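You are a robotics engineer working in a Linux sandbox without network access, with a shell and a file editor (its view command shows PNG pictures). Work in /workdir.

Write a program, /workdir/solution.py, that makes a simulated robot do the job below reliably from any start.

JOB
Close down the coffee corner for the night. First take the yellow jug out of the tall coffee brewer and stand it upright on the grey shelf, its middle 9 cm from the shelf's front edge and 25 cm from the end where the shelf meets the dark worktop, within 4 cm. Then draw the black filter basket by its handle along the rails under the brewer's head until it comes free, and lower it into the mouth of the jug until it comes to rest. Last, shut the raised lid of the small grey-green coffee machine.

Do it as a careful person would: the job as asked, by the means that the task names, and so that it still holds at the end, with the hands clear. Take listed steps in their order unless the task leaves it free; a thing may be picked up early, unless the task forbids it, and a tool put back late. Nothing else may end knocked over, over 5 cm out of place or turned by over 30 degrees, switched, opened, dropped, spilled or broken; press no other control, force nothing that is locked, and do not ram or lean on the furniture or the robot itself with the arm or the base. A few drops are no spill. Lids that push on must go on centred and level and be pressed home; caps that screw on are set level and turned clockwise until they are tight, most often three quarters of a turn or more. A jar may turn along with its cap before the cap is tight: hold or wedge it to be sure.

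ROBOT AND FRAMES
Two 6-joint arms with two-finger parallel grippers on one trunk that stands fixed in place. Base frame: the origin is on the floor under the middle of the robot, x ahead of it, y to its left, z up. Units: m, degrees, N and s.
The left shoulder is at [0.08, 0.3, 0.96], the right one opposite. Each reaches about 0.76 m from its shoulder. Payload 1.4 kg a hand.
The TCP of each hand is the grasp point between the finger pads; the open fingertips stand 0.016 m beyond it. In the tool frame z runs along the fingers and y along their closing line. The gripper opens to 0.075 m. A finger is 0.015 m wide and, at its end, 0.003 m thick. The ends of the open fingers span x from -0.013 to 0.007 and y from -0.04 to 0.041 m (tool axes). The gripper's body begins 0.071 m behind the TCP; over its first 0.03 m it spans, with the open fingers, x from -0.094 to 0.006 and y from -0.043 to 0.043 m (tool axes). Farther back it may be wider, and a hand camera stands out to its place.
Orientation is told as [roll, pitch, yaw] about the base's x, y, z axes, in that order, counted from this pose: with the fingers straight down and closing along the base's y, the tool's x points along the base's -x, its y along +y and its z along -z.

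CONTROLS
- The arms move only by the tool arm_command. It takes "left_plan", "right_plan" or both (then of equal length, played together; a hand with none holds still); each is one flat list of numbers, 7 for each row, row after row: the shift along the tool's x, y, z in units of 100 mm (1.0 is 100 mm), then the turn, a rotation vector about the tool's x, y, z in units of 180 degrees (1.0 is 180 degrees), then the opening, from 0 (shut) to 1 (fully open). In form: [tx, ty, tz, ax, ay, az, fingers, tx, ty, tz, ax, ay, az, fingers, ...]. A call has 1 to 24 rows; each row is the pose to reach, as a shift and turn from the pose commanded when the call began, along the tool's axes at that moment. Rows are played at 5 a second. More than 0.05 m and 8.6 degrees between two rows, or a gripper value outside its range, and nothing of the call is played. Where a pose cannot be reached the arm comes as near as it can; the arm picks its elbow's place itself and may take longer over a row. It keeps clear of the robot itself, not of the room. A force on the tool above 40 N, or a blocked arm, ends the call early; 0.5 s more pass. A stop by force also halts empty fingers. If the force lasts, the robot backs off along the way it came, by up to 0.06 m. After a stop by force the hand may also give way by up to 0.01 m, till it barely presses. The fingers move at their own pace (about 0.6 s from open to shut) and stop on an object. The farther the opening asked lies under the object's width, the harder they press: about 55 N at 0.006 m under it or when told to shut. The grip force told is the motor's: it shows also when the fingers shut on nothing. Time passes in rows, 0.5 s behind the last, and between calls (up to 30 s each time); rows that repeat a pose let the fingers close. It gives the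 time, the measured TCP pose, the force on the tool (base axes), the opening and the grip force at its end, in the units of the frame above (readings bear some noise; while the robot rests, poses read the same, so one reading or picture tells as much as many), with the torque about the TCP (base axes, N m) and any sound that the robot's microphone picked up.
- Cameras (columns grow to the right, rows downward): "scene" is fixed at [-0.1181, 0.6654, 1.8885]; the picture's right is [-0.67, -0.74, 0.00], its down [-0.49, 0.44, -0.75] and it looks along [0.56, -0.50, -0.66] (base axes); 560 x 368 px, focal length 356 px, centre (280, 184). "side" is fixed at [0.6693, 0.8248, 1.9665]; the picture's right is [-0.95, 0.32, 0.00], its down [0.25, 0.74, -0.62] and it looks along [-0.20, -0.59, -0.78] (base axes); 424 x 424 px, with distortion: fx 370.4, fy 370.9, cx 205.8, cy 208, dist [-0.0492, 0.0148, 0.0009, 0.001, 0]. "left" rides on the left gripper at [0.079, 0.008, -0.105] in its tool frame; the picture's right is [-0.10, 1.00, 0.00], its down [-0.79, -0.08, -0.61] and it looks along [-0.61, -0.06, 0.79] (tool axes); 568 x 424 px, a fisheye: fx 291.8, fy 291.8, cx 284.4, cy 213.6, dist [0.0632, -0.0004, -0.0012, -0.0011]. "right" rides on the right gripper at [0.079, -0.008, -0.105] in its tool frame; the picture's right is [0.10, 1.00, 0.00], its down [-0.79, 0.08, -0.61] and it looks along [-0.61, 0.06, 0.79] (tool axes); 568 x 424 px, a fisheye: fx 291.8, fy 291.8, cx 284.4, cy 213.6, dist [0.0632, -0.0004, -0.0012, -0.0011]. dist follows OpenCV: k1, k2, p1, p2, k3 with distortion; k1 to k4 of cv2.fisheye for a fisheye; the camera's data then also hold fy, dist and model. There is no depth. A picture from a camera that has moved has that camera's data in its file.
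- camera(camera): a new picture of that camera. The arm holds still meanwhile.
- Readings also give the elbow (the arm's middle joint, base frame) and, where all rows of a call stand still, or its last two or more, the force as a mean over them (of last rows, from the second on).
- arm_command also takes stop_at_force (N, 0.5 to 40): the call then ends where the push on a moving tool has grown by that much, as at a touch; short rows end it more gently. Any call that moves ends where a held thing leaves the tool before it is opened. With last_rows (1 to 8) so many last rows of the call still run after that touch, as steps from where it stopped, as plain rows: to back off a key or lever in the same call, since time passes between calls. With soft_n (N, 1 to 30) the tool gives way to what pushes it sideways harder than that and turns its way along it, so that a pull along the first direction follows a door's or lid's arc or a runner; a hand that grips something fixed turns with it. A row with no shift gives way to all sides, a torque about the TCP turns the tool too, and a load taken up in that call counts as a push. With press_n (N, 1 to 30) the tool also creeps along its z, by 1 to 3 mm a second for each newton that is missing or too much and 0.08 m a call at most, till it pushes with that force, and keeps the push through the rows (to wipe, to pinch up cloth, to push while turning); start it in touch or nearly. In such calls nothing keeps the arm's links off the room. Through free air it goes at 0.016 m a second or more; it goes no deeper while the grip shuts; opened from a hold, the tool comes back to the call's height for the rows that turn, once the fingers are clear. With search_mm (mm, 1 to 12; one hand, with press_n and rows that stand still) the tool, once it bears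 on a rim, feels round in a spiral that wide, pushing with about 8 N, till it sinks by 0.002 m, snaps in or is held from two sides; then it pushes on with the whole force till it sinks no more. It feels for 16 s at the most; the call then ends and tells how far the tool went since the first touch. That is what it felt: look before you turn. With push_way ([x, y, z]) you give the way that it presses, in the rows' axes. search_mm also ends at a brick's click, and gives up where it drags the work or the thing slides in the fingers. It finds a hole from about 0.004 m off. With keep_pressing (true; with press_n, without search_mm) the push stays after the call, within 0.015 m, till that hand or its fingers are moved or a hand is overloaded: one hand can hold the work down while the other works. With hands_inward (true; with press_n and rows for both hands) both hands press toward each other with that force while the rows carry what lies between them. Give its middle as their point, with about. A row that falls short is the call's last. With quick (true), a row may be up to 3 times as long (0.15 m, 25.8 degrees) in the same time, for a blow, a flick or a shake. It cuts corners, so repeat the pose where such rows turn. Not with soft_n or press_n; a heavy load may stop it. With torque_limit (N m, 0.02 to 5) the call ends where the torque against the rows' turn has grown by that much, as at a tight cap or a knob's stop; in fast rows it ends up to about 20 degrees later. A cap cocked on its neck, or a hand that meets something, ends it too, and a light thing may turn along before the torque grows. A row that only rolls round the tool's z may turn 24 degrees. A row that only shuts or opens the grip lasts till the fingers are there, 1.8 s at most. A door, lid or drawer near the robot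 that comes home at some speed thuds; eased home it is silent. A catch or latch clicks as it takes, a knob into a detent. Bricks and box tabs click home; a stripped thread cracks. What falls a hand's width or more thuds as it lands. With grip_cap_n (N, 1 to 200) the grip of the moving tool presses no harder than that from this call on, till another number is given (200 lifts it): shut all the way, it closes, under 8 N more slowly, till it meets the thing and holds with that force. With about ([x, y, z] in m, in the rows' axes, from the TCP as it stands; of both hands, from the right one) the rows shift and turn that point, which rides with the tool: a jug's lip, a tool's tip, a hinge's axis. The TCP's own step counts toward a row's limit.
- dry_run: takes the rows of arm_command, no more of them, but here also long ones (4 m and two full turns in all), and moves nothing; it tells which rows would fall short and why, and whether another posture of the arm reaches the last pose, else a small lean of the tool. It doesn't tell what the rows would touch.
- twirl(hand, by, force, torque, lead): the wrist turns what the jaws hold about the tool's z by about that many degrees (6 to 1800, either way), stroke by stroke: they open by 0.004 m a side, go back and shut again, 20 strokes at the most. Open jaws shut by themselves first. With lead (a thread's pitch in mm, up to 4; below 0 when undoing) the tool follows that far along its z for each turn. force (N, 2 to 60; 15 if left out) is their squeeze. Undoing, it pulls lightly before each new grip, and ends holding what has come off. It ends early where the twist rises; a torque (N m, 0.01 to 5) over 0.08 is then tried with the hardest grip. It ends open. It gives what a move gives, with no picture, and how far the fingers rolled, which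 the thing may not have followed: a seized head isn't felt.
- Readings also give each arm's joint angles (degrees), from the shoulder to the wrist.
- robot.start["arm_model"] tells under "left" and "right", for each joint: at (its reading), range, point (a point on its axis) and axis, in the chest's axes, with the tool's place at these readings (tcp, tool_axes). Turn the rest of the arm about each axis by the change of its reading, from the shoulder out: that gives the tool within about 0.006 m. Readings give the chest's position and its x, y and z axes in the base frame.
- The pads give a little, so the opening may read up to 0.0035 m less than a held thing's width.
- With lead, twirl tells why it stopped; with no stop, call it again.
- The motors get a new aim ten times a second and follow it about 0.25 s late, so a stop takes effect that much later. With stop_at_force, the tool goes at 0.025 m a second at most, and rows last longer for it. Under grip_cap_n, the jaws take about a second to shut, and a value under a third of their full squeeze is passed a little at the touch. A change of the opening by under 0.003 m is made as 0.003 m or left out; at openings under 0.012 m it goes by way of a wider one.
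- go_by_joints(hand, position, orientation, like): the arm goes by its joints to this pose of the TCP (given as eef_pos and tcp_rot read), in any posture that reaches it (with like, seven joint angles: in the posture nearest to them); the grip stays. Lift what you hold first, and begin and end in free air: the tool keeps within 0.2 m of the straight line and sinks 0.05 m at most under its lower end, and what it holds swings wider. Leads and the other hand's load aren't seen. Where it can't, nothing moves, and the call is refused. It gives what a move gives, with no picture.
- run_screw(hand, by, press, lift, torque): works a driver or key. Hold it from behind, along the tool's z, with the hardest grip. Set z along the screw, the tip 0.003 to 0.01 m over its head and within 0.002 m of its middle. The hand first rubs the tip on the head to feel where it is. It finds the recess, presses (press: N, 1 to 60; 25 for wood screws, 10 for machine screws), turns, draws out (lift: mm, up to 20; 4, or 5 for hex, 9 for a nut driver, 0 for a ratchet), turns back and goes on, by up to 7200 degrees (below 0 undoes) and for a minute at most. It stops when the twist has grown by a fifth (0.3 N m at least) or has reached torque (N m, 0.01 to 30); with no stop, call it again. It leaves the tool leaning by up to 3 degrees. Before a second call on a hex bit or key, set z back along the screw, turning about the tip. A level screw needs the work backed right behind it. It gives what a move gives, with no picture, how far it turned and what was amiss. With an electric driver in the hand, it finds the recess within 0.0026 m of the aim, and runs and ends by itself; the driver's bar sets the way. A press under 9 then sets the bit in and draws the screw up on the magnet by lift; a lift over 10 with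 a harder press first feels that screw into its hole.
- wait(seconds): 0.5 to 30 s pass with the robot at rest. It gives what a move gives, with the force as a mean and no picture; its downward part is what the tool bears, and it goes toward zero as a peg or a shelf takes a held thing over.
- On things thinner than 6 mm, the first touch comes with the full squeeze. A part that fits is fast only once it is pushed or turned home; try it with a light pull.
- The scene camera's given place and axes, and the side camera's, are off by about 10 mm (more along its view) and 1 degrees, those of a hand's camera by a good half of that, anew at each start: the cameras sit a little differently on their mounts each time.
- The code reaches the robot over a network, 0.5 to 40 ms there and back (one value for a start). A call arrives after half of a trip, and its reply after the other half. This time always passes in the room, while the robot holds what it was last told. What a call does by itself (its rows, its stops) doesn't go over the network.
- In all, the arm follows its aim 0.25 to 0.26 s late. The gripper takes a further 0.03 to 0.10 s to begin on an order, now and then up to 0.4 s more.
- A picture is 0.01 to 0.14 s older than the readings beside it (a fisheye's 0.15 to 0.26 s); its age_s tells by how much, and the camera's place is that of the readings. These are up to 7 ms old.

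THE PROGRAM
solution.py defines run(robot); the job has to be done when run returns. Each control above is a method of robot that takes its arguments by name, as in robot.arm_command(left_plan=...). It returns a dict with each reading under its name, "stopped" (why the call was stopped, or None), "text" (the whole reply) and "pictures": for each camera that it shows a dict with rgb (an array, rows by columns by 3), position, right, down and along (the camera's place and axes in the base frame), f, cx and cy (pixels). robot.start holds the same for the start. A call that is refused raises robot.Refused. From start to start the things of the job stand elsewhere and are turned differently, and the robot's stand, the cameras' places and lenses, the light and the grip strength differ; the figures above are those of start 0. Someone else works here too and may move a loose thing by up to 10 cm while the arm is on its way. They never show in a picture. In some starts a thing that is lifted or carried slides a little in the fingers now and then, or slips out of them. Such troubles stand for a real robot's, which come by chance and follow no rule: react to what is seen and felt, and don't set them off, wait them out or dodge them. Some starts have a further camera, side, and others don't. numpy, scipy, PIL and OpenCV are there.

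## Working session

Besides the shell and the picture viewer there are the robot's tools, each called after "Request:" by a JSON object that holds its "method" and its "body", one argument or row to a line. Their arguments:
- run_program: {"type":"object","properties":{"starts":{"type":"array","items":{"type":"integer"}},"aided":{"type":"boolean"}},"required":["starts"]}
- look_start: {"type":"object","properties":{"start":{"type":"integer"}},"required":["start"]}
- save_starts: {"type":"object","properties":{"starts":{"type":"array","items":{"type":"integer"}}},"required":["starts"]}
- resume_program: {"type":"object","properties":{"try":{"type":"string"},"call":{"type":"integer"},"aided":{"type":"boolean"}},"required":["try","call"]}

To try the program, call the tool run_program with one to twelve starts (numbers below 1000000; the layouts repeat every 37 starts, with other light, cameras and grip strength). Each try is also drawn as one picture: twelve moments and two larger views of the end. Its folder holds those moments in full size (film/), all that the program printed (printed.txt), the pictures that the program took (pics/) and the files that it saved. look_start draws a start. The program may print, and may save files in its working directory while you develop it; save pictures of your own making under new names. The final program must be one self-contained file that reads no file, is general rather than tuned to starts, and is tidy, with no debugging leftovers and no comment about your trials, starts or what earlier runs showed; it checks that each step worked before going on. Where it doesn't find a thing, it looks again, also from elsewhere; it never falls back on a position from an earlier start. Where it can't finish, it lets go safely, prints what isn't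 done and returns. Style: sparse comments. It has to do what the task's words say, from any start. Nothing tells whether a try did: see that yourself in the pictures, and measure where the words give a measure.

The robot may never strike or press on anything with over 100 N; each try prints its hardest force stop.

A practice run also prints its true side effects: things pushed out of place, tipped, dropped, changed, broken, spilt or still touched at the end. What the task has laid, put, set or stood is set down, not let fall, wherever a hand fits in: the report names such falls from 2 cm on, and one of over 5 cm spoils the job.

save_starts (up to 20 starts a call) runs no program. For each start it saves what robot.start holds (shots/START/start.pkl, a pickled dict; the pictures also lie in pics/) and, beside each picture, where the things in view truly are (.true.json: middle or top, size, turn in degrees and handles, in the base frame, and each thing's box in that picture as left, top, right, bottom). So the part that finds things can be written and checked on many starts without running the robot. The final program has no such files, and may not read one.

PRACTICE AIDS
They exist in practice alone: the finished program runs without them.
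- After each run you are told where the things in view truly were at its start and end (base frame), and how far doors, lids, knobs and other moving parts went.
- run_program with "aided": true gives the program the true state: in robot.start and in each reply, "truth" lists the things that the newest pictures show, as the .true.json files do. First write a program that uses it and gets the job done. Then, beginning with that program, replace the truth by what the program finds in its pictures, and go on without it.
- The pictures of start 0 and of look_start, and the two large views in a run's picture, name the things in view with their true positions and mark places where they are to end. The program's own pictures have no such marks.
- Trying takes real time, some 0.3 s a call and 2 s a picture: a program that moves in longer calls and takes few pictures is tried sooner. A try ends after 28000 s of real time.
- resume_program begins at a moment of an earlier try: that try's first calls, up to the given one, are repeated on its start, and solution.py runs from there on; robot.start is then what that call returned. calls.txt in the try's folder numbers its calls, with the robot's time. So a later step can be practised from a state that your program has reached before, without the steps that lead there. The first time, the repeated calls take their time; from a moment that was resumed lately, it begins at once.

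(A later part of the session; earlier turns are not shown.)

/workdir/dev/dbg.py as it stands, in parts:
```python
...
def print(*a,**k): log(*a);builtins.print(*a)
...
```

View /workdir/runs/049_start323/film.png

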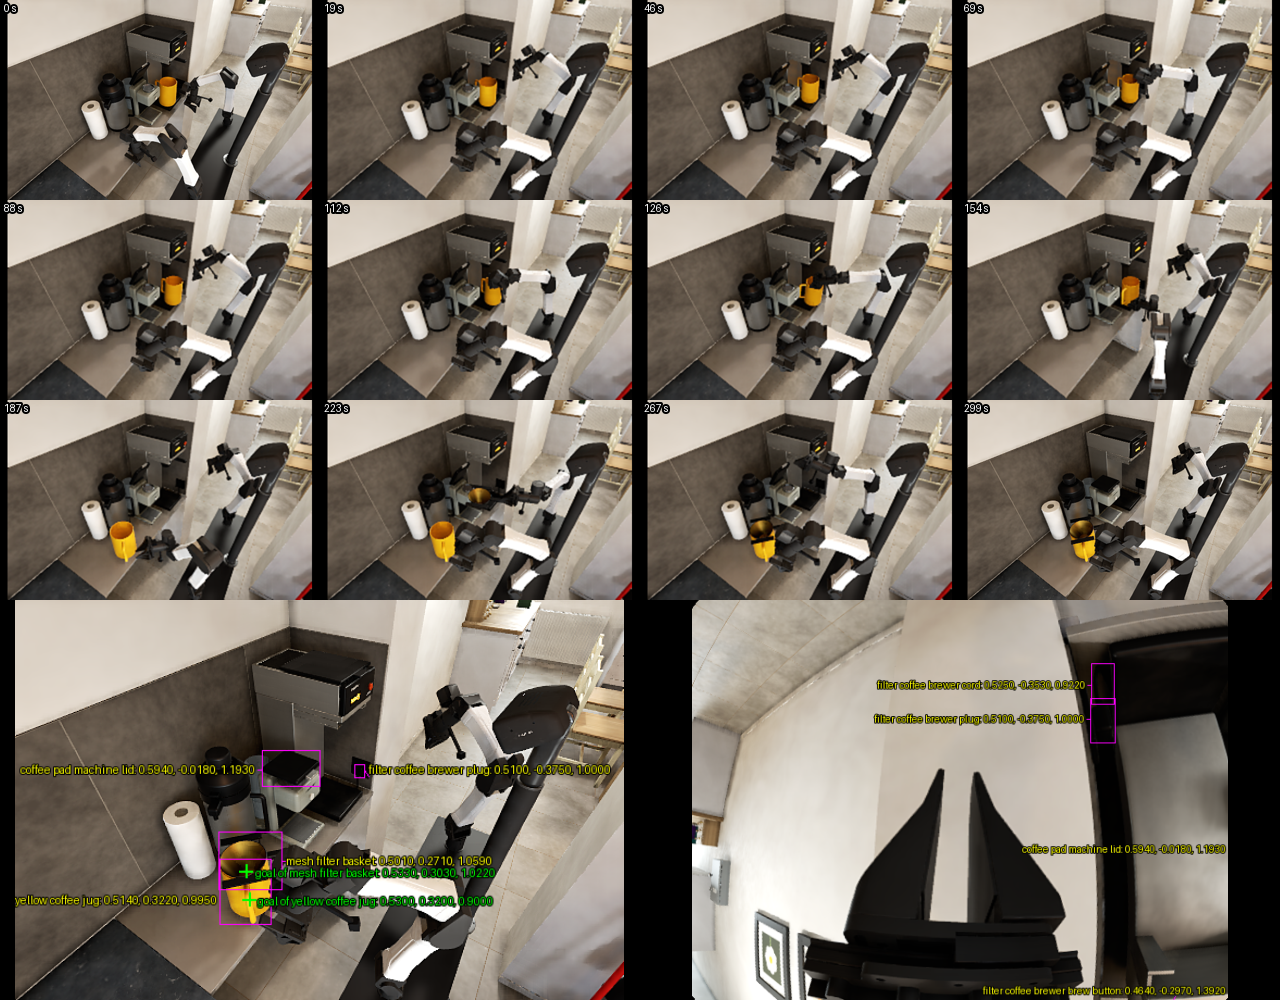

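View /workdir/runs/049_start361/film.png

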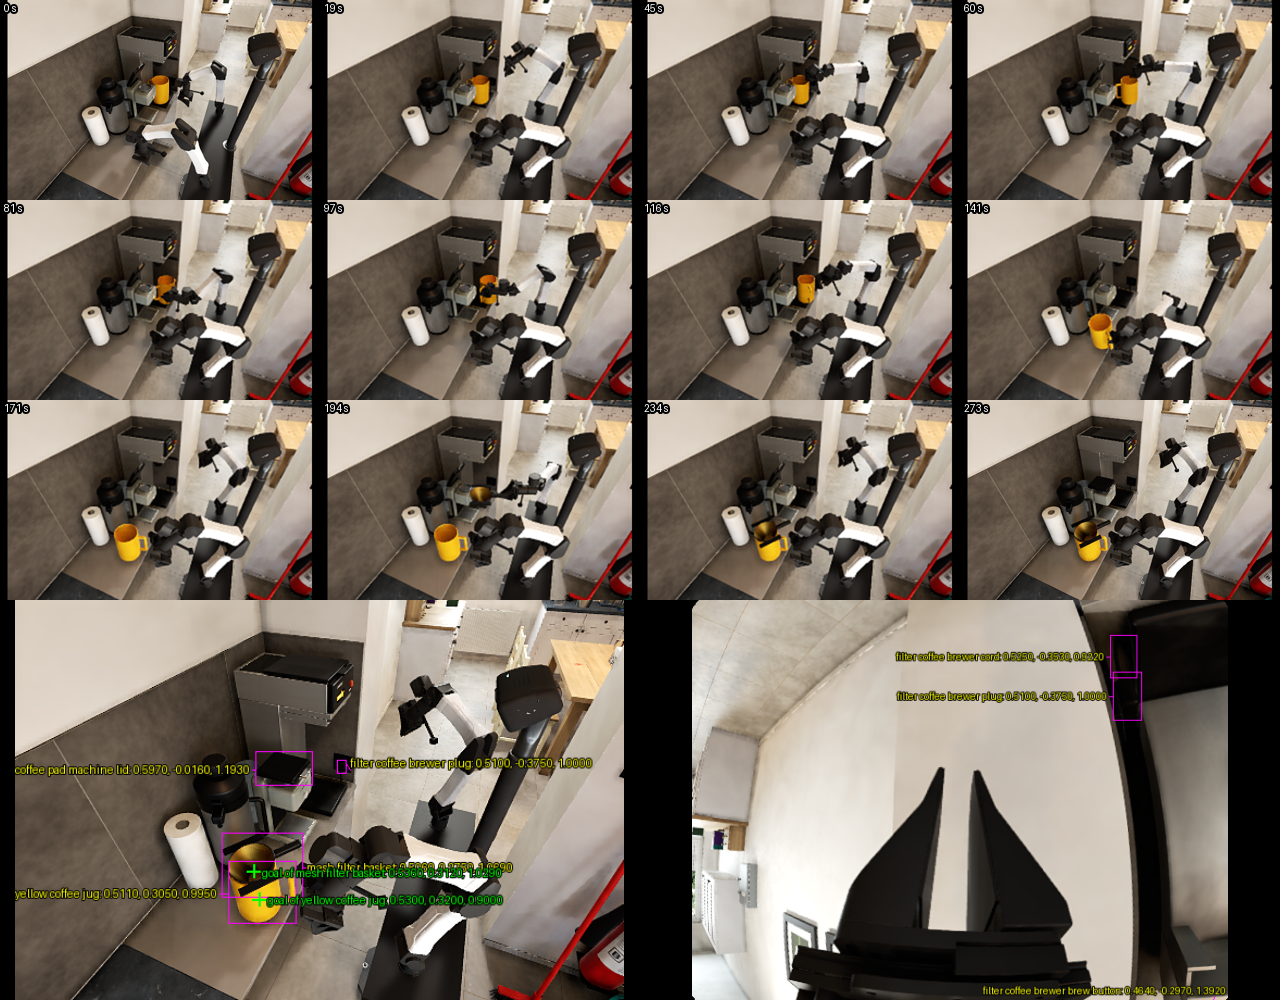

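```bash
cd /workdir; ls runs/049_start323 runs/049_start323/pics; grep -n -i -E "left the tool|stop" runs/049_start323/calls.txt | cut -c1-250; cut -c1-140 runs/049_start323/calls.txt | head -100
```

```text
runs/049_start323:
calls.txt
film
film.png
pics
printed.txt
solution.py

runs/049_start323/pics:
000_left.json
000_left.png
000_right.json
000_right.png
000_scene.json
000_scene.png
000_side.json
000_side.png
004_left.json
004_left.png
009_right.json
009_right.png
013_right.json
013_right.png
015_right.json
015_right.png
019_left.json
019_left.png
023_right.json
023_right.png
026_right.json
026_right.png
028_right.json
028_right.png
032_left.json
032_left.png
036_right.json
036_right.png
044_right.json
044_right.png
046_right.json
046_right.png
054_right.json
054_right.png
056_right.json
056_right.png
060_left.json
060_left.png
064_right.json
064_right.png
074_right.json
074_right.png
076_right.json
076_right.png
079_right.json
079_right.png
081_right.json
081_right.png
088_right.json
088_right.png
091_right.json
091_right.png
095_left.json
095_left.png
103_left.json
103_left.png
105_left.json
105_left.png
107_left.json
107_left.png
110_left.json
110_left.png
112_left.json
112_left.png
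119_left.json
119_left.png
121_left.json
121_left.png
125_right.json
125_right.png
133_right.json
133_right.png
140_right.json
140_right.png
144_left.json
144_left.png
146_right.json
146_right.png
150_right.json
150_right.png
159_left.json
159_left.png
161_left.json
161_left.png
165_right.json
165_right.png
174_right.json
174_right.png
1 4.8 s arm_command
2 7.5 s arm_command
3 7.5 s camera
4 10.2 s arm_command
5 11.7 s arm_command
6 14.2 s arm_command
7 14.2 s camera
8 16.9 s arm_command
9 19.5 s arm_command
10 19.5 s camera
11 22.5 s arm_command
12 22.6 s camera
13 28.1 s arm_command
14 31.3 s arm_command
15 31.3 s camera
16 39.1 s arm_command
17 42.1 s arm_command
18 42.1 s camera
19 45.5 s arm_command
20 45.5 s camera
21 48.7 s arm_command
22 48.7 s camera
23 53.7 s arm_command
24 56.8 s arm_command
25 56.8 s camera
26 63.5 s arm_command
27 66.4 s arm_command
28 66.4 s camera
29 68.0 s arm_command
30 69.1 s arm_command
31 71.2 s arm_command
32 72.7 s arm_command
33 74.4 s arm_command
34 74.4 s camera
35 76.9 s arm_command
36 76.9 s camera
37 79.8 s arm_command
38 80.6 s go_by_joints
39 82.1 s arm_command
40 84.8 s arm_command
41 87.5 s arm_command
42 87.5 s camera
43 90.5 s arm_command
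44 90.5 s camera
45 95.5 s arm_command
46 98.6 s arm_command
47 98.6 s camera
48 105.4 s arm_command
49 109.2 s arm_command
50 109.2 s camera
51 110.8 s arm_command
52 112.0 s arm_command
53 114.1 s arm_command
54 115.2 s arm_command
55 116.7 s arm_command
56 117.8 s arm_command
57 119.3 s arm_command
58 119.3 s camera
59 122.1 s arm_command
60 122.1 s camera
61 126.5 s arm_command
62 126.5 s camera
63 131.0 s arm_command
64 131.0 s camera
65 132.5 s arm_command
66 134.4 s arm_command
67 136.4 s arm_command
68 139.1 s arm_command
69 141.2 s arm_command
70 141.2 s camera
71 144.3 s arm_command
72 144.3 s camera
73 149.7 s arm_command
74 154.4 s arm_command
75 154.4 s camera
76 156.0 s arm_command
77 157.1 s arm_command
78 158.2 s arm_command
79 160.6 s arm_command
80 161.7 s arm_command
81 163.2 s arm_command
82 163.2 s camera
83 167.7 s arm_command
84 167.7 s camera
85 169.8 s arm_command
86 169.8 s camera
87 175.5 s arm_command
88 175.5 s camera
89 179.1 s arm_command
90 179.1 s camera
91 181.2 s arm_command
92 183.1 s arm_command
93 184.6 s arm_command
94 186.9 s arm_command
95 189.2 s arm_command
96 189.3 s camera
97 192.4 s arm_command
98 192.4 s camera
99 197.7 s arm_command
100 201.2 s arm_command
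```

```bash
cd /workdir; python - <<'E'
from PIL import Image
d='runs/049_start323/pics/'
n=['036_right','044_right','046_right','054_right']
im=Image.new('RGB',(568*2,424*2))
for i,k in enumerate(n): im.paste(Image.open(d+k+'.png').convert('RGB'),(568*(i%2),424*(i//2)))
im.save('dev/v323.png')
ss=[297,323,361,351,300,330,321,303,291,292,295,309]
im=Image.new('RGB',(4*380,3*330))
for i,s in enumerate(ss):
    f=Image.open(f'runs/049_start{s}/film.png').convert('RGB').crop((120,630,500,960))
    im.paste(f,(380*(i%4),330*(i//4)))
im.save('dev/v049_ends.png')
E
```

```text
(no output)
```

View /workdir/dev/v323.png

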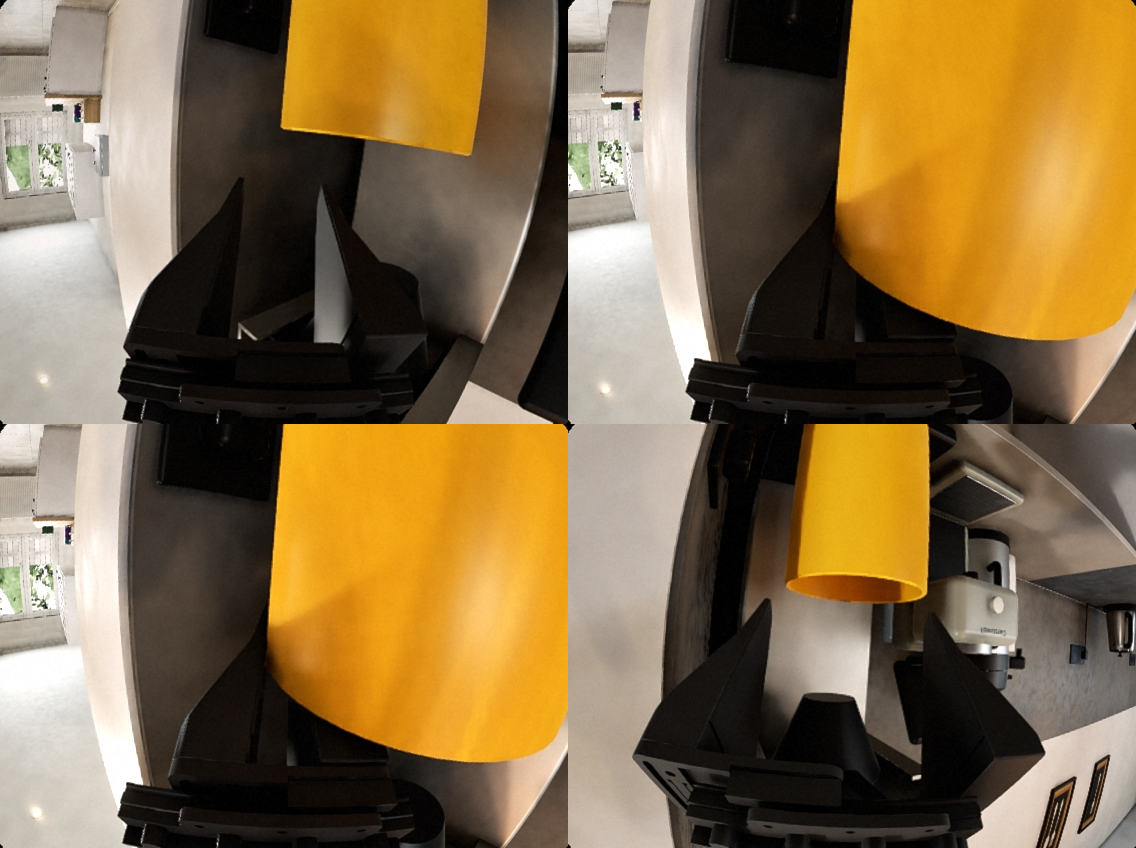

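View /workdir/dev/v049_ends.png

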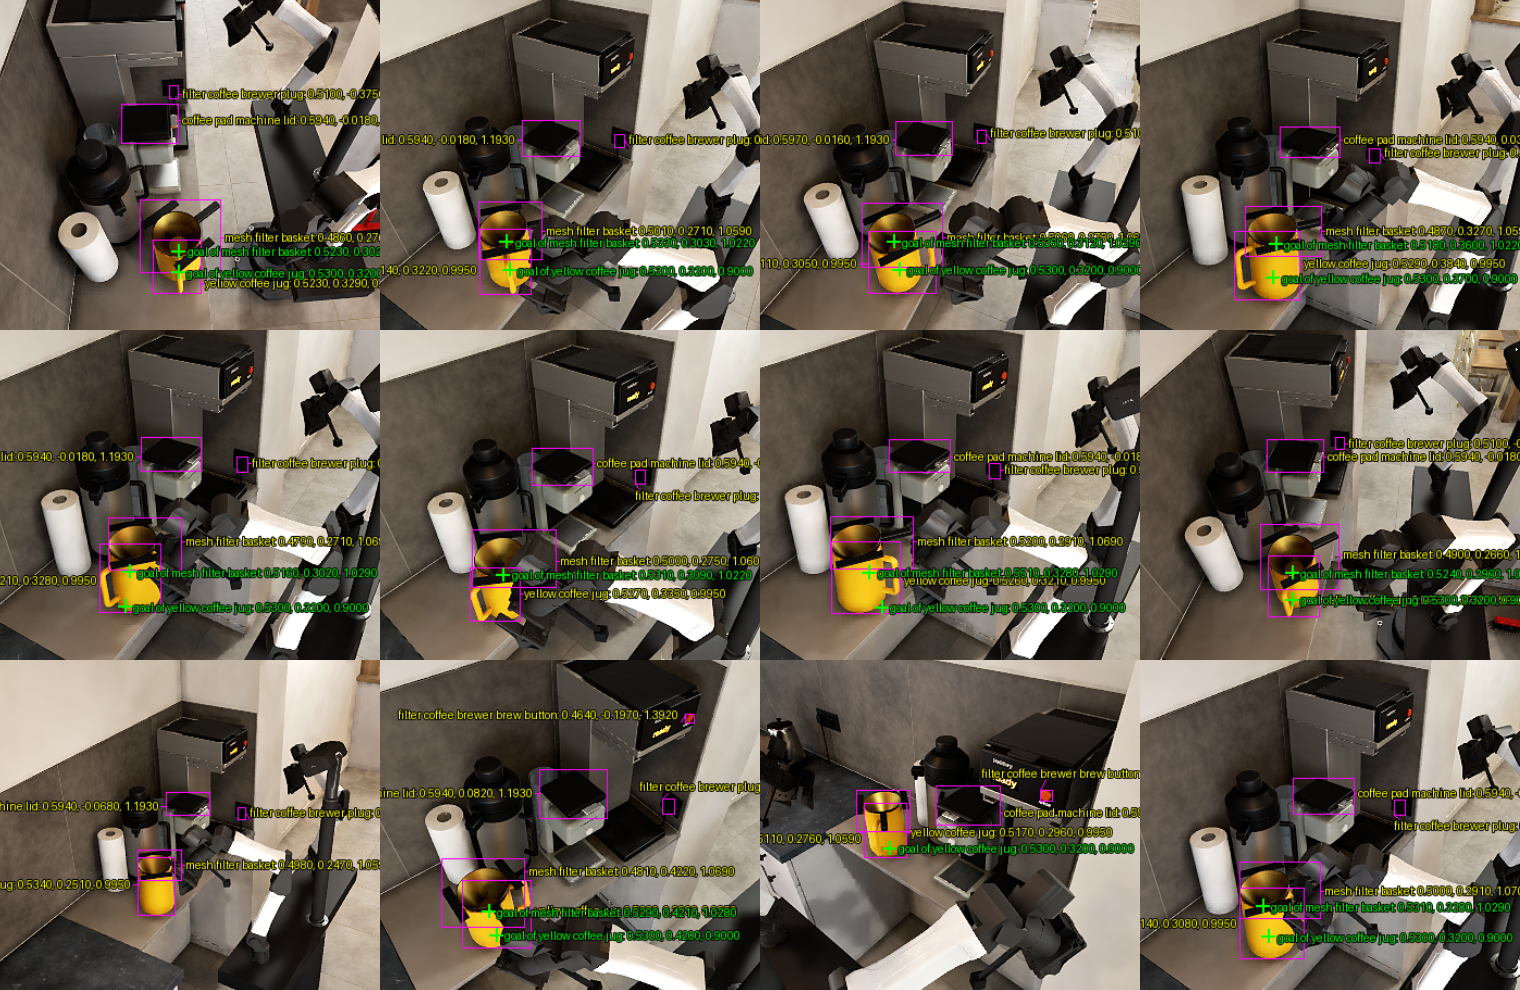

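```bash
cd /workdir; cp solution.py dev/final_049.py; rm -rf dev/src_049; cp -r src dev/src_049; cmp solution.py runs/049_start297/solution.py && echo same; grep -n -E "open\(|pickle|truth|imwrite|\.save|#|print\(" solution.py | cut -c1-170; for s in 299 308 315 325 317 326 312 296 304 316 322 298; do ls -d runs/*_start$s 2>/dev/null; done
```

```text
same
292:# Seeing
522:        if image is camera.gold:  # a gleam may bleach the colour out of an edge
775:    return votes - np.clip(votes, 0, 3)  # a few yellow spots may be a mirror image
788:# Moving
925:# Planning
1107:# The job
1122:            print(f'Trying again, as {trouble}.')
1325:        beyond = JUG_GOAL + (0.01, 0.02, 0.015)  # planned too far, to leave some reach in reserve
1637:        print(f'Giving up, as {trouble}. Not done: {"; ".join(job.undone())}.')
1641:        print(f'The hands are not drawn back, as {trouble}.')
```

Request:
{"method": "run_program", "body": {
  "starts": [299,308,315,325,317,326,312,296,304,316,322,298]
}}

```text
start 299: the program ran to its end; ended at 166 s after 84 calls; force stops 0; side effects: none; picture: runs/050_start299/film.png
truly, at the start (base frame, m): yellow coffee jug middle [0.596, -0.323, 1.023], turned -76.0 degrees; coffee shelf top [0.55, 0.1, 0.9], turned -90.0 degrees; mesh filter basket middle [0.524, -0.335, 1.273], turned -90.0 degrees; coffee pad machine lid middle [0.637, -0.118, 1.251], turned to 60.0 degrees (shut 0.0, open 95.0); filter coffee brewer cord middle [0.525, -0.453, 0.922]; filter coffee brewer plug middle [0.51, -0.475, 1.0], turned -180.0 degrees; coffee pad machine brew button middle [0.516, -0.118, 1.1], slid to -0.0 (shut 0.0, open 0.004); coffee pad machine middle [0.647, -0.118, 1.035], turned -90.0 degrees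; coffee drawers top drawer middle [0.461, 0.679, 0.766], slid to 0.0 (shut 0.0, open 0.39); kitchen roll middle [0.765, 0.2, 1.027], turned -90.0 degrees; steel airpot middle [0.684, 0.066, 1.052], turned -152.0 degrees
truly, at the end (base frame, m): yellow coffee jug middle [0.543, 0.197, 0.995], turned -72.0 degrees; coffee shelf top [0.55, 0.1, 0.9], turned -90.0 degrees; mesh filter basket middle [0.492, 0.208, 1.059], turned -72.0 degrees; coffee pad machine lid middle [0.594, -0.118, 1.193], turned to -0.0 degrees (shut 0.0, open 95.0); filter coffee brewer plug middle [0.51, -0.475, 1.0], turned -180.0 degrees; filter coffee brewer brew button middle [0.464, -0.397, 1.392], slid to -0.0 (shut 0.0, open 0.004); filter coffee brewer cord middle [0.525, -0.453, 0.922]; coffee pad machine brew button middle [0.516, -0.118, 1.1], slid to -0.0 (shut 0.0, open 0.004); filter coffee brewer tank lid middle [0.594, -0.335, 1.453], turned to -0.0 degrees (shut 0.0, open 100.0)
truly, parts that move: coffee pad machine lid turns from 0 (shut) to 95 (open) degrees: 60 at the start, -0 to 60 on the way, -0 at the end; coffee pad machine brew button slides from 0 (shut) to 4 (open) mm: -0 at the start, -0 to -0 on the way, -0 at the end; coffee drawers top drawer slides from 0 (shut) to 390 (open) mm: 0 at the start, 0 to 0 on the way, 0 at the end; filter coffee brewer tank lid turns from 0 (shut) to 100 (open) degrees: -0 at the start, -0 to -0 on the way, -0 at the end; filter coffee brewer brew button slides from 0 (shut) to 4 (open) mm: -0 at the start, -0 to -0 on the way, -0 at the end; steel airpot lid turns from 0 (shut) to 105 (open) degrees: -0 at the start, -0 to -0 on the way, -0 at the end; steel airpot pump button slides from 0 (shut) to 32 (open) mm: -0 at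 the start, -0 to -0 on the way, -0 at the end

start 308: the program ran to its end; ended at 170 s after 88 calls; force stops 0; side effects: none; picture: runs/050_start308/film.png
truly, at the start (base frame, m): yellow coffee jug middle [0.541, -0.321, 1.023], turned -165.0 degrees; coffee shelf top [0.55, 0.1, 0.9], turned -90.0 degrees; mesh filter basket middle [0.524, -0.335, 1.273], turned -90.0 degrees; coffee pad machine lid middle [0.637, -0.118, 1.251], turned to 60.0 degrees (shut 0.0, open 95.0); filter coffee brewer cord middle [0.525, -0.453, 0.922]; filter coffee brewer plug middle [0.51, -0.475, 1.0], turned -180.0 degrees; coffee pad machine brew button middle [0.516, -0.118, 1.1], slid to -0.0 (shut 0.0, open 0.004); coffee pad machine middle [0.647, -0.118, 1.035], turned -90.0 degrees; kitchen roll middle [0.765, 0.2, 1.027], turned -90.0 degrees; coffee drawers top drawer middle [0.461, 0.679, 0.766], slid to 0.0 (shut 0.0, open 0.39); steel airpot middle [0.684, 0.066, 1.052], turned -152.0 degrees
truly, at the end (base frame, m): yellow coffee jug middle [0.524, 0.203, 0.995], turned -114.0 degrees; coffee shelf top [0.55, 0.1, 0.9], turned -90.0 degrees; mesh filter basket middle [0.493, 0.203, 1.07], turned -60.0 degrees; coffee pad machine lid middle [0.594, -0.118, 1.193], turned to -0.0 degrees (shut 0.0, open 95.0); filter coffee brewer plug middle [0.51, -0.475, 1.0], turned -180.0 degrees; filter coffee brewer brew button middle [0.464, -0.397, 1.392], slid to -0.0 (shut 0.0, open 0.004); filter coffee brewer cord middle [0.525, -0.453, 0.922]; coffee pad machine brew button middle [0.516, -0.118, 1.1], slid to -0.0 (shut 0.0, open 0.004); filter coffee brewer tank lid middle [0.594, -0.335, 1.453], turned to -0.0 degrees (shut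 0.0, open 100.0)
truly, parts that move: coffee pad machine lid turns from 0 (shut) to 95 (open) degrees: 60 at the start, -0 to 60 on the way, -0 at the end; coffee pad machine brew button slides from 0 (shut) to 4 (open) mm: -0 at the start, -0 to -0 on the way, -0 at the end; coffee drawers top drawer slides from 0 (shut) to 390 (open) mm: 0 at the start, 0 to 0 on the way, 0 at the end; filter coffee brewer brew button slides from 0 (shut) to 4 (open) mm: -0 at the start, -0 to -0 on the way, -0 at the end; filter coffee brewer tank lid turns from 0 (shut) to 100 (open) degrees: -0 at the start, -0 to -0 on the way, -0 at the end; steel airpot lid turns from 0 (shut) to 105 (open) degrees: -0 at the start, -0 to -0 on the way, -0 at the end; steel airpot pump button slides from 0 (shut) to 32 (open) mm: -0 at the start, -0 to -0 on the way, -0 at the end

start 315: the program ran to its end; ended at 215 s after 100 calls; force stops 0; side effects: none; picture: runs/050_start315/film.png
truly, at the start (base frame, m): yellow coffee jug middle [0.561, -0.297, 1.023], turned -180.0 degrees; coffee shelf top [0.55, 0.1, 0.9], turned -90.0 degrees; mesh filter basket middle [0.524, -0.335, 1.273], turned -90.0 degrees; coffee pad machine lid middle [0.637, -0.118, 1.251], turned to 60.0 degrees (shut 0.0, open 95.0); filter coffee brewer cord middle [0.525, -0.453, 0.922]; filter coffee brewer plug middle [0.51, -0.475, 1.0], turned -180.0 degrees; coffee pad machine middle [0.647, -0.118, 1.035], turned -90.0 degrees; coffee drawers top drawer middle [0.461, 0.679, 0.766], slid to 0.0 (shut 0.0, open 0.39); kitchen roll middle [0.765, 0.2, 1.027], turned -90.0 degrees; steel airpot middle [0.684, 0.066, 1.052], turned -152.0 degrees
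truly, at the end (base frame, m): yellow coffee jug middle [0.532, 0.204, 0.995], turned -114.0 degrees; mesh filter basket middle [0.501, 0.203, 1.069], turned -60.0 degrees; coffee pad machine lid middle [0.594, -0.118, 1.193], turned to -0.0 degrees (shut 0.0, open 95.0); filter coffee brewer plug middle [0.51, -0.475, 1.0], turned -180.0 degrees; filter coffee brewer brew button middle [0.464, -0.397, 1.392], slid to -0.0 (shut 0.0, open 0.004); filter coffee brewer cord middle [0.525, -0.453, 0.922]; coffee pad machine brew button middle [0.516, -0.118, 1.1], slid to -0.0 (shut 0.0, open 0.004)
truly, parts that move: coffee pad machine lid turns from 0 (shut) to 95 (open) degrees: 60 at the start, -0 to 60 on the way, -0 at the end; coffee drawers top drawer slides from 0 (shut) to 390 (open) mm: 0 at the start, 0 to 0 on the way, 0 at the end; coffee pad machine brew button slides from 0 (shut) to 4 (open) mm: -0 at the start, -0 to -0 on the way, -0 at the end; filter coffee brewer tank lid turns from 0 (shut) to 100 (open) degrees: -0 at the start, -0 to -0 on the way, -0 at the end; filter coffee brewer brew button slides from 0 (shut) to 4 (open) mm: -0 at the start, -0 to -0 on the way, -0 at the end; steel airpot lid turns from 0 (shut) to 105 (open) degrees: -0 at the start, -0 to -0 on the way, -0 at the end; steel airpot pump button slides from 0 (shut) to 32 (open) mm: -0 at the start, -0 to -0 on the way, -0 at the end
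Trying again, as the jug does not seem to be where it was.

start 325: the program ran to its end; ended at 234 s after 117 calls; force stops 0; side effects: none; picture: runs/050_start325/film.png
truly, at the start (base frame, m): yellow coffee jug middle [0.561, -0.306, 1.023], turned 6.0 degrees; coffee shelf top [0.55, 0.1, 0.9], turned -90.0 degrees; mesh filter basket middle [0.524, -0.335, 1.273], turned -90.0 degrees; coffee pad machine lid middle [0.637, -0.118, 1.251], turned to 60.0 degrees (shut 0.0, open 95.0); filter coffee brewer cord middle [0.525, -0.453, 0.922]; filter coffee brewer plug middle [0.51, -0.475, 1.0], turned -180.0 degrees; coffee pad machine brew button middle [0.516, -0.118, 1.1], slid to -0.0 (shut 0.0, open 0.004); coffee pad machine middle [0.647, -0.118, 1.035], turned -90.0 degrees; kitchen roll middle [0.765, 0.2, 1.027], turned -90.0 degrees; coffee drawers top drawer middle [0.461, 0.679, 0.766], slid to 0.0 (shut 0.0, open 0.39); steel airpot middle [0.684, 0.066, 1.052], turned -152.0 degrees
truly, at the end (base frame, m): yellow coffee jug middle [0.519, 0.227, 0.995], turned 129.0 degrees; coffee shelf top [0.55, 0.1, 0.9], turned -90.0 degrees; mesh filter basket middle [0.491, 0.19, 1.069], turned -70.0 degrees; coffee pad machine lid middle [0.594, -0.118, 1.193], turned to -0.0 degrees (shut 0.0, open 95.0); filter coffee brewer plug middle [0.51, -0.475, 1.0], turned -180.0 degrees; filter coffee brewer brew button middle [0.464, -0.397, 1.392], slid to -0.0 (shut 0.0, open 0.004); filter coffee brewer cord middle [0.525, -0.453, 0.922]; coffee pad machine brew button middle [0.516, -0.118, 1.1], slid to -0.0 (shut 0.0, open 0.004)
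truly, parts that move: coffee pad machine lid turns from 0 (shut) to 95 (open) degrees: 60 at the start, -0 to 60 on the way, -0 at the end; coffee pad machine brew button slides from 0 (shut) to 4 (open) mm: -0 at the start, -0 to -0 on the way, -0 at the end; coffee drawers top drawer slides from 0 (shut) to 390 (open) mm: 0 at the start, 0 to 0 on the way, 0 at the end; filter coffee brewer brew button slides from 0 (shut) to 4 (open) mm: -0 at the start, -0 to -0 on the way, -0 at the end; filter coffee brewer tank lid turns from 0 (shut) to 100 (open) degrees: -0 at the start, -0 to -0 on the way, -0 at the end; steel airpot lid turns from 0 (shut) to 105 (open) degrees: -0 at the start, -0 to -0 on the way, -0 at the end; steel airpot pump button slides from 0 (shut) to 32 (open) mm: -0 at the start, -0 to -0 on the way, -0 at the end

start 317: the program ran to its end; ended at 172 s after 86 calls; force stops 0; side effects: none; picture: runs/050_start317/film.png
truly, at the start (base frame, m): yellow coffee jug middle [0.525, -0.259, 1.023], turned -96.0 degrees; coffee shelf top [0.5, 0.15, 0.9], turned -90.0 degrees; mesh filter basket middle [0.474, -0.285, 1.273], turned -90.0 degrees; coffee pad machine lid middle [0.587, -0.068, 1.251], turned to 60.0 degrees (shut 0.0, open 95.0); filter coffee brewer cord middle [0.475, -0.403, 0.922]; filter coffee brewer plug middle [0.46, -0.425, 1.0], turned -180.0 degrees; coffee pad machine brew button middle [0.466, -0.068, 1.1], slid to -0.0 (shut 0.0, open 0.004); coffee pad machine middle [0.597, -0.068, 1.035], turned -90.0 degrees; steel airpot middle [0.634, 0.116, 1.052], turned -152.0 degrees; kitchen roll middle [0.715, 0.25, 1.027], turned -90.0 degrees
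truly, at the end (base frame, m): yellow coffee jug middle [0.481, 0.251, 0.995], turned -93.0 degrees; coffee shelf top [0.5, 0.15, 0.9], turned -90.0 degrees; mesh filter basket middle [0.444, 0.254, 1.059], turned -57.0 degrees; coffee pad machine lid middle [0.544, -0.068, 1.193], turned to -0.0 degrees (shut 0.0, open 95.0); filter coffee brewer plug middle [0.46, -0.425, 1.0], turned -180.0 degrees; filter coffee brewer brew button middle [0.414, -0.347, 1.392], slid to -0.0 (shut 0.0, open 0.004); filter coffee brewer cord middle [0.475, -0.403, 0.922]; coffee pad machine brew button middle [0.466, -0.068, 1.1], slid to -0.0 (shut 0.0, open 0.004); filter coffee brewer tank lid middle [0.544, -0.285, 1.453], turned to -0.0 degrees (shut 0.0, open 100.0)
truly, parts that move: coffee pad machine lid turns from 0 (shut) to 95 (open) degrees: 60 at the start, 0 to 60 on the way, -0 at the end; coffee pad machine brew button slides from 0 (shut) to 4 (open) mm: -0 at the start, -0 to -0 on the way, -0 at the end; steel airpot lid turns from 0 (shut) to 105 (open) degrees: -0 at the start, -0 to -0 on the way, -0 at the end; steel airpot pump button slides from 0 (shut) to 32 (open) mm: -0 at the start, -0 to -0 on the way, -0 at the end; filter coffee brewer brew button slides from 0 (shut) to 4 (open) mm: -0 at the start, -0 to -0 on the way, -0 at the end; filter coffee brewer tank lid turns from 0 (shut) to 100 (open) degrees: -0 at the start, -0 to -0 on the way, -0 at the end

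start 326: the program ran to its end; ended at 171 s after 84 calls; force stops 0; side effects: none; picture: runs/050_start326/film.png
truly, at the start (base frame, m): yellow coffee jug middle [0.519, -0.27, 1.023], turned -107.0 degrees; coffee shelf top [0.5, 0.15, 0.9], turned -90.0 degrees; mesh filter basket middle [0.474, -0.285, 1.273], turned -90.0 degrees; coffee pad machine lid middle [0.587, -0.068, 1.251], turned to 60.0 degrees (shut 0.0, open 95.0); filter coffee brewer cord middle [0.475, -0.403, 0.922]; filter coffee brewer plug middle [0.46, -0.425, 1.0], turned -180.0 degrees; coffee pad machine brew button middle [0.466, -0.068, 1.1], slid to -0.0 (shut 0.0, open 0.004); coffee pad machine middle [0.597, -0.068, 1.035], turned -90.0 degrees; steel airpot middle [0.634, 0.116, 1.052], turned -152.0 degrees; kitchen roll middle [0.715, 0.25, 1.027], turned -90.0 degrees
truly, at the end (base frame, m): yellow coffee jug middle [0.481, 0.243, 0.995], turned -86.0 degrees; coffee shelf top [0.5, 0.15, 0.9], turned -90.0 degrees; mesh filter basket middle [0.444, 0.24, 1.059], turned -50.0 degrees; coffee pad machine lid middle [0.544, -0.068, 1.193], turned to -0.0 degrees (shut 0.0, open 95.0); filter coffee brewer plug middle [0.46, -0.425, 1.0], turned -180.0 degrees; filter coffee brewer brew button middle [0.414, -0.347, 1.392], slid to -0.0 (shut 0.0, open 0.004); filter coffee brewer cord middle [0.475, -0.403, 0.922]; coffee pad machine brew button middle [0.466, -0.068, 1.1], slid to -0.0 (shut 0.0, open 0.004); filter coffee brewer tank lid middle [0.544, -0.285, 1.453], turned to -0.0 degrees (shut 0.0, open 100.0); kitchen roll middle [0.715, 0.25, 1.027], turned -90.0 degrees
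truly, parts that move: coffee pad machine lid turns from 0 (shut) to 95 (open) degrees: 60 at the start, -0 to 60 on the way, -0 at the end; coffee pad machine brew button slides from 0 (shut) to 4 (open) mm: -0 at the start, -0 to -0 on the way, -0 at the end; steel airpot lid turns from 0 (shut) to 105 (open) degrees: -0 at the start, -0 to -0 on the way, -0 at the end; steel airpot pump button slides from 0 (shut) to 32 (open) mm: -0 at the start, -0 to -0 on the way, -0 at the end; filter coffee brewer brew button slides from 0 (shut) to 4 (open) mm: -0 at the start, -0 to -0 on the way, -0 at the end; filter coffee brewer tank lid turns from 0 (shut) to 100 (open) degrees: -0 at the start, -0 to -0 on the way, -0 at the end

start 312: the program ran to its end; ended at 189 s after 91 calls; force stops 0; side effects: none; picture: runs/050_start312/film.png
truly, at the start (base frame, m): yellow coffee jug middle [0.556, -0.286, 1.023], turned 176.0 degrees; coffee shelf top [0.55, 0.15, 0.9], turned -90.0 degrees; mesh filter basket middle [0.524, -0.285, 1.273], turned -90.0 degrees; coffee pad machine lid middle [0.637, -0.068, 1.251], turned to 60.0 degrees (shut 0.0, open 95.0); filter coffee brewer cord middle [0.525, -0.403, 0.922]; filter coffee brewer plug middle [0.51, -0.425, 1.0], turned -180.0 degrees; coffee pad machine brew button middle [0.516, -0.068, 1.1], slid to -0.0 (shut 0.0, open 0.004); steel airpot middle [0.684, 0.116, 1.052], turned -152.0 degrees; kitchen roll middle [0.765, 0.25, 1.027], turned -90.0 degrees; coffee pad machine middle [0.647, -0.068, 1.035], turned -90.0 degrees
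truly, at the end (base frame, m): yellow coffee jug middle [0.524, 0.251, 0.995], turned -112.0 degrees; coffee shelf top [0.55, 0.15, 0.9], turned -90.0 degrees; mesh filter basket middle [0.496, 0.244, 1.069], turned -49.0 degrees; coffee pad machine lid middle [0.594, -0.068, 1.193], turned to -0.0 degrees (shut 0.0, open 95.0); filter coffee brewer plug middle [0.51, -0.425, 1.0], turned -180.0 degrees; filter coffee brewer brew button middle [0.464, -0.347, 1.392], slid to -0.0 (shut 0.0, open 0.004); filter coffee brewer cord middle [0.525, -0.403, 0.922]
truly, parts that move: coffee pad machine lid turns from 0 (shut) to 95 (open) degrees: 60 at the start, -0 to 60 on the way, -0 at the end; coffee pad machine brew button slides from 0 (shut) to 4 (open) mm: -0 at the start, -0 to -0 on the way, -0 at the end; filter coffee brewer brew button slides from 0 (shut) to 4 (open) mm: -0 at the start, -0 to -0 on the way, -0 at the end; filter coffee brewer tank lid turns from 0 (shut) to 100 (open) degrees: -0 at the start, -0 to -0 on the way, -0 at the end; steel airpot lid turns from 0 (shut) to 105 (open) degrees: -0 at the start, -0 to -0 on the way, -0 at the end; steel airpot pump button slides from 0 (shut) to 32 (open) mm: -0 at the start, -0 to -0 on the way, -0 at the end

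start 296: the program ran to its end; ended at 177 s after 82 calls; force stops 0; side effects: none; picture: runs/050_start296/film.png
truly, at the start (base frame, m): yellow coffee jug middle [0.59, -0.145, 1.023], turned 88.0 degrees; coffee shelf top [0.55, 0.3, 0.9], turned -90.0 degrees; mesh filter basket middle [0.524, -0.135, 1.273], turned -90.0 degrees; coffee pad machine lid middle [0.637, 0.082, 1.251], turned to 60.0 degrees (shut 0.0, open 95.0); filter coffee brewer plug middle [0.51, -0.275, 1.0], turned -180.0 degrees; coffee pad machine brew button middle [0.516, 0.082, 1.1], slid to -0.0 (shut 0.0, open 0.004); steel airpot middle [0.684, 0.266, 1.052], turned -152.0 degrees; coffee pad machine middle [0.647, 0.082, 1.035], turned -90.0 degrees; kitchen roll middle [0.765, 0.4, 1.027], turned -90.0 degrees; pad machine water tank middle [0.742, 0.082, 1.038], turned -90.0 degrees
truly, at the end (base frame, m): yellow coffee jug middle [0.532, 0.432, 0.995], turned 85.0 degrees; coffee shelf top [0.55, 0.3, 0.9], turned -90.0 degrees; mesh filter basket middle [0.489, 0.384, 1.06], turned -60.0 degrees; coffee pad machine lid middle [0.594, 0.082, 1.193], turned to -0.0 degrees (shut 0.0, open 95.0); filter coffee brewer plug middle [0.51, -0.275, 1.0], turned -180.0 degrees; filter coffee brewer brew button middle [0.464, -0.197, 1.392], slid to -0.0 (shut 0.0, open 0.004); filter coffee brewer cord middle [0.525, -0.253, 0.922]
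truly, parts that move: coffee pad machine lid turns from 0 (shut) to 95 (open) degrees: 60 at the start, -0 to 60 on the way, -0 at the end; coffee pad machine brew button slides from 0 (shut) to 4 (open) mm: -0 at the start, -0 to -0 on the way, -0 at the end; steel airpot lid turns from 0 (shut) to 105 (open) degrees: -0 at the start, -0 to -0 on the way, -0 at the end; filter coffee brewer brew button slides from 0 (shut) to 4 (open) mm: -0 at the start, -0 to -0 on the way, -0 at the end; filter coffee brewer tank lid turns from 0 (shut) to 100 (open) degrees: -0 at the start, -0 to -0 on the way, -0 at the end; steel airpot pump button slides from 0 (shut) to 32 (open) mm: -0 at the start, -0 to -0 on the way, -0 at the end; coffee drawers top drawer slides from 0 (shut) to 390 (open) mm: 0 at the start, 0 to 0 on the way, 0 at the end

start 304: the program ran to its end; ended at 221 s after 110 calls; force stops 0; side effects: none; picture: runs/050_start304/film.png
truly, at the start (base frame, m): yellow coffee jug middle [0.561, -0.13, 1.023], turned -77.0 degrees; coffee shelf top [0.55, 0.3, 0.9], turned -90.0 degrees; mesh filter basket middle [0.524, -0.135, 1.273], turned -90.0 degrees; coffee pad machine lid middle [0.637, 0.082, 1.251], turned to 60.0 degrees (shut 0.0, open 95.0); filter coffee brewer plug middle [0.51, -0.275, 1.0], turned -180.0 degrees; coffee pad machine brew button middle [0.516, 0.082, 1.1], slid to -0.0 (shut 0.0, open 0.004); steel airpot middle [0.684, 0.266, 1.052], turned -152.0 degrees; coffee pad machine middle [0.647, 0.082, 1.035], turned -90.0 degrees; kitchen roll middle [0.765, 0.4, 1.027], turned -90.0 degrees; pad machine water tank middle [0.742, 0.082, 1.038], turned -90.0 degrees
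truly, at the end (base frame, m): yellow coffee jug middle [0.521, 0.41, 0.995], turned -111.0 degrees; coffee shelf top [0.55, 0.3, 0.9], turned -90.0 degrees; mesh filter basket middle [0.482, 0.434, 1.07], turned -90.0 degrees; coffee pad machine lid middle [0.594, 0.082, 1.193], turned to -0.0 degrees (shut 0.0, open 95.0); filter coffee brewer plug middle [0.51, -0.275, 1.0], turned -180.0 degrees; filter coffee brewer cord middle [0.525, -0.253, 0.922]; filter coffee brewer brew button middle [0.464, -0.197, 1.392], slid to -0.0 (shut 0.0, open 0.004)
truly, parts that move: coffee pad machine lid turns from 0 (shut) to 95 (open) degrees: 60 at the start, -0 to 60 on the way, -0 at the end; coffee pad machine brew button slides from 0 (shut) to 4 (open) mm: -0 at the start, -0 to -0 on the way, -0 at the end; steel airpot lid turns from 0 (shut) to 105 (open) degrees: -0 at the start, -0 to -0 on the way, -0 at the end; filter coffee brewer brew button slides from 0 (shut) to 4 (open) mm: -0 at the start, -0 to -0 on the way, -0 at the end; filter coffee brewer tank lid turns from 0 (shut) to 100 (open) degrees: -0 at the start, -0 to -0 on the way, -0 at the end; steel airpot pump button slides from 0 (shut) to 32 (open) mm: -0 at the start, -0 to -0 on the way, -0 at the end

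start 316: the program ran to its end; ended at 179 s after 83 calls; force stops 0; side effects: none; picture: runs/050_start316/film.png
truly, at the start (base frame, m): yellow coffee jug middle [0.579, -0.113, 1.023], turned -95.0 degrees; coffee shelf top [0.55, 0.3, 0.9], turned -90.0 degrees; mesh filter basket middle [0.524, -0.135, 1.273], turned -90.0 degrees; coffee pad machine lid middle [0.637, 0.082, 1.251], turned to 60.0 degrees (shut 0.0, open 95.0); filter coffee brewer cord middle [0.525, -0.253, 0.922]; filter coffee brewer plug middle [0.51, -0.275, 1.0], turned -180.0 degrees; coffee pad machine brew button middle [0.516, 0.082, 1.1], slid to -0.0 (shut 0.0, open 0.004); steel airpot middle [0.684, 0.266, 1.052], turned -152.0 degrees; coffee pad machine middle [0.647, 0.082, 1.035], turned -90.0 degrees; kitchen roll middle [0.765, 0.4, 1.027], turned -90.0 degrees; pad machine water tank middle [0.742, 0.082, 1.038], turned -90.0 degrees
truly, at the end (base frame, m): yellow coffee jug middle [0.535, 0.405, 0.995], turned -88.0 degrees; coffee shelf top [0.55, 0.3, 0.9], turned -90.0 degrees; mesh filter basket middle [0.489, 0.429, 1.059], turned -88.0 degrees; coffee pad machine lid middle [0.594, 0.082, 1.193], turned to -0.0 degrees (shut 0.0, open 95.0); filter coffee brewer plug middle [0.51, -0.275, 1.0], turned -180.0 degrees; filter coffee brewer cord middle [0.525, -0.253, 0.922]; filter coffee brewer brew button middle [0.464, -0.197, 1.392], slid to -0.0 (shut 0.0, open 0.004)
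truly, parts that move: coffee pad machine lid turns from 0 (shut) to 95 (open) degrees: 60 at the start, -0 to 60 on the way, -0 at the end; coffee pad machine brew button slides from 0 (shut) to 4 (open) mm: -0 at the start, -0 to -0 on the way, -0 at the end; steel airpot lid turns from 0 (shut) to 105 (open) degrees: -0 at the start, -0 to -0 on the way, -0 at the end; filter coffee brewer brew button slides from 0 (shut) to 4 (open) mm: -0 at the start, -0 to -0 on the way, -0 at the end; filter coffee brewer tank lid turns from 0 (shut) to 100 (open) degrees: -0 at the start, -0 to -0 on the way, -0 at the end; steel airpot pump button slides from 0 (shut) to 32 (open) mm: -0 at the start, -0 to -0 on the way, -0 at the end

start 322: the program ran to its end; ended at 226 s after 116 calls; force stops 0; side effects: none; picture: runs/050_start322/film.png
truly, at the start (base frame, m): yellow coffee jug middle [0.54, -0.173, 1.023], turned 5.0 degrees; coffee shelf top [0.55, 0.25, 0.9], turned -90.0 degrees; mesh filter basket middle [0.524, -0.185, 1.273], turned -90.0 degrees; coffee pad machine lid middle [0.637, 0.032, 1.251], turned to 60.0 degrees (shut 0.0, open 95.0); steel airpot middle [0.684, 0.216, 1.052], turned -152.0 degrees; coffee pad machine middle [0.647, 0.032, 1.035], turned -90.0 degrees; kitchen roll middle [0.765, 0.35, 1.027], turned -90.0 degrees
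truly, at the end (base frame, m): yellow coffee jug middle [0.51, 0.366, 0.995], turned 142.0 degrees; coffee shelf top [0.55, 0.25, 0.9], turned -90.0 degrees; mesh filter basket middle [0.503, 0.315, 1.059], turned -38.0 degrees; coffee pad machine lid middle [0.594, 0.032, 1.193], turned to -0.0 degrees (shut 0.0, open 95.0); filter coffee brewer plug middle [0.51, -0.325, 1.0], turned -180.0 degrees; filter coffee brewer brew button middle [0.464, -0.247, 1.392], slid to -0.0 (shut 0.0, open 0.004); filter coffee brewer cord middle [0.525, -0.303, 0.922]
truly, parts that move: coffee pad machine lid turns from 0 (shut) to 95 (open) degrees: 60 at the start, -0 to 60 on the way, -0 at the end; steel airpot lid turns from 0 (shut) to 105 (open) degrees: -0 at the start, -0 to -0 on the way, -0 at the end; coffee pad machine brew button slides from 0 (shut) to 4 (open) mm: -0 at the start, -0 to -0 on the way, -0 at the end; filter coffee brewer brew button slides from 0 (shut) to 4 (open) mm: -0 at the start, -0 to -0 on the way, -0 at the end; filter coffee brewer tank lid turns from 0 (shut) to 100 (open) degrees: -0 at the start, -0 to -0 on the way, -0 at the end; steel airpot pump button slides from 0 (shut) to 32 (open) mm: -0 at the start, -0 to -0 on the way, -0 at the end

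start 298: the program ran to its end; ended at 223 s after 113 calls; force stops 0; side effects: none; picture: runs/050_start298/film.png
truly, at the start (base frame, m): yellow coffee jug middle [0.556, -0.251, 1.023], turned 14.0 degrees; coffee shelf top [0.55, 0.2, 0.9], turned -90.0 degrees; mesh filter basket middle [0.524, -0.235, 1.273], turned -90.0 degrees; coffee pad machine lid middle [0.637, -0.018, 1.251], turned to 60.0 degrees (shut 0.0, open 95.0); filter coffee brewer cord middle [0.525, -0.353, 0.922]; filter coffee brewer plug middle [0.51, -0.375, 1.0], turned -180.0 degrees; steel airpot middle [0.684, 0.166, 1.052], turned -152.0 degrees; kitchen roll middle [0.765, 0.3, 1.027], turned -90.0 degrees; coffee pad machine brew button middle [0.516, -0.018, 1.1], slid to -0.0 (shut 0.0, open 0.004); coffee pad machine middle [0.647, -0.018, 1.035], turned -90.0 degrees
truly, at the end (base frame, m): yellow coffee jug middle [0.51, 0.323, 0.995], turned 135.0 degrees; coffee shelf top [0.55, 0.2, 0.9], turned -90.0 degrees; mesh filter basket middle [0.496, 0.273, 1.06], turned -45.0 degrees; coffee pad machine lid middle [0.594, -0.018, 1.193], turned to -0.0 degrees (shut 0.0, open 95.0); filter coffee brewer plug middle [0.51, -0.375, 1.0], turned -180.0 degrees; filter coffee brewer brew button middle [0.464, -0.297, 1.392], slid to -0.0 (shut 0.0, open 0.004); filter coffee brewer cord middle [0.525, -0.353, 0.922]
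truly, parts that move: coffee pad machine lid turns from 0 (shut) to 95 (open) degrees: 60 at the start, -0 to 60 on the way, -0 at the end; coffee pad machine brew button slides from 0 (shut) to 4 (open) mm: -0 at the start, -0 to -0 on the way, -0 at the end; steel airpot lid turns from 0 (shut) to 105 (open) degrees: -0 at the start, -0 to -0 on the way, -0 at the end; filter coffee brewer tank lid turns from 0 (shut) to 100 (open) degrees: -0 at the start, -0 to -0 on the way, -0 at the end; filter coffee brewer brew button slides from 0 (shut) to 4 (open) mm: -0 at the start, -0 to -0 on the way, -0 at the end; steel airpot pump button slides from 0 (shut) to 32 (open) mm: -0 at the start, -0 to -0 on the way, -0 at the end
```

```bash
cd /workdir; python - <<'E'
import numpy as np
from PIL import Image
ends={297:(.523,.329,.53,.32),323:(.514,.322,.53,.32),361:(.511,.305,.53,.32),351:(.529,.384,.53,.37),300:(.521,.328,.53,.32),330:(.527,.335,.53,.32),321:(.526,.321,.53,.32),303:(.522,.323,.53,.32),291:(.534,.251,.53,.27),292:(.523,.396,.53,.42),295:(.517,.296,.53,.32),309:(.514,.308,.53,.32),
299:(.543,.197,.53,.22),308:(.524,.203,.53,.22),315:(.532,.204,.53,.22),325:(.519,.227,.53,.22),317:(.481,.251,.48,.27),326:(.481,.243,.48,.27),312:(.524,.251,.53,.27),296:(.532,.432,.53,.42),304:(.521,.41,.53,.42),316:(.535,.405,.53,.42),322:(.51,.366,.53,.37),298:(.51,.323,.53,.32)}
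print({s:round(100*float(np.hypot(a-c,b-d)),1) for s,(a,b,c,d) in ends.items()})
ss=[299,308,315,325,317,326,312,296,304,316,322,298]
im=Image.new('RGB',(4*400,3*350))
for i,s in enumerate(ss):
    f=Image.open(f'runs/050_start{s}/film.png').convert('RGB').crop((110,630,510,980))
    im.paste(f,(400*(i%4),350*(i//4)))
im.save('dev/v050_ends.png')
E
cmp solution.py runs/050_start298/solution.py && echo same; cat runs/049_*/printed.txt runs/050_*/printed.txt
```

```text
{297: 1.1, 323: 1.6, 361: 2.4, 351: 1.4, 300: 1.2, 330: 1.5, 321: 0.4, 303: 0.9, 291: 1.9, 292: 2.5, 295: 2.7, 309: 2.0, 299: 2.6, 308: 1.8, 315: 1.6, 325: 1.3, 317: 1.9, 326: 2.7, 312: 2.0, 296: 1.2, 304: 1.3, 316: 1.6, 322: 2.0, 298: 2.0}
same
Trying again, as the jug does not seem to be where it was.
Trying again, as the jug does not seem to be where it was.
Trying again, as the right arm came to a halt (stopped in row 7 (right hand): the held thing left the tool; the commanded pose is now the measured one).
Trying again, as the jug does not seem to be where it was.
```

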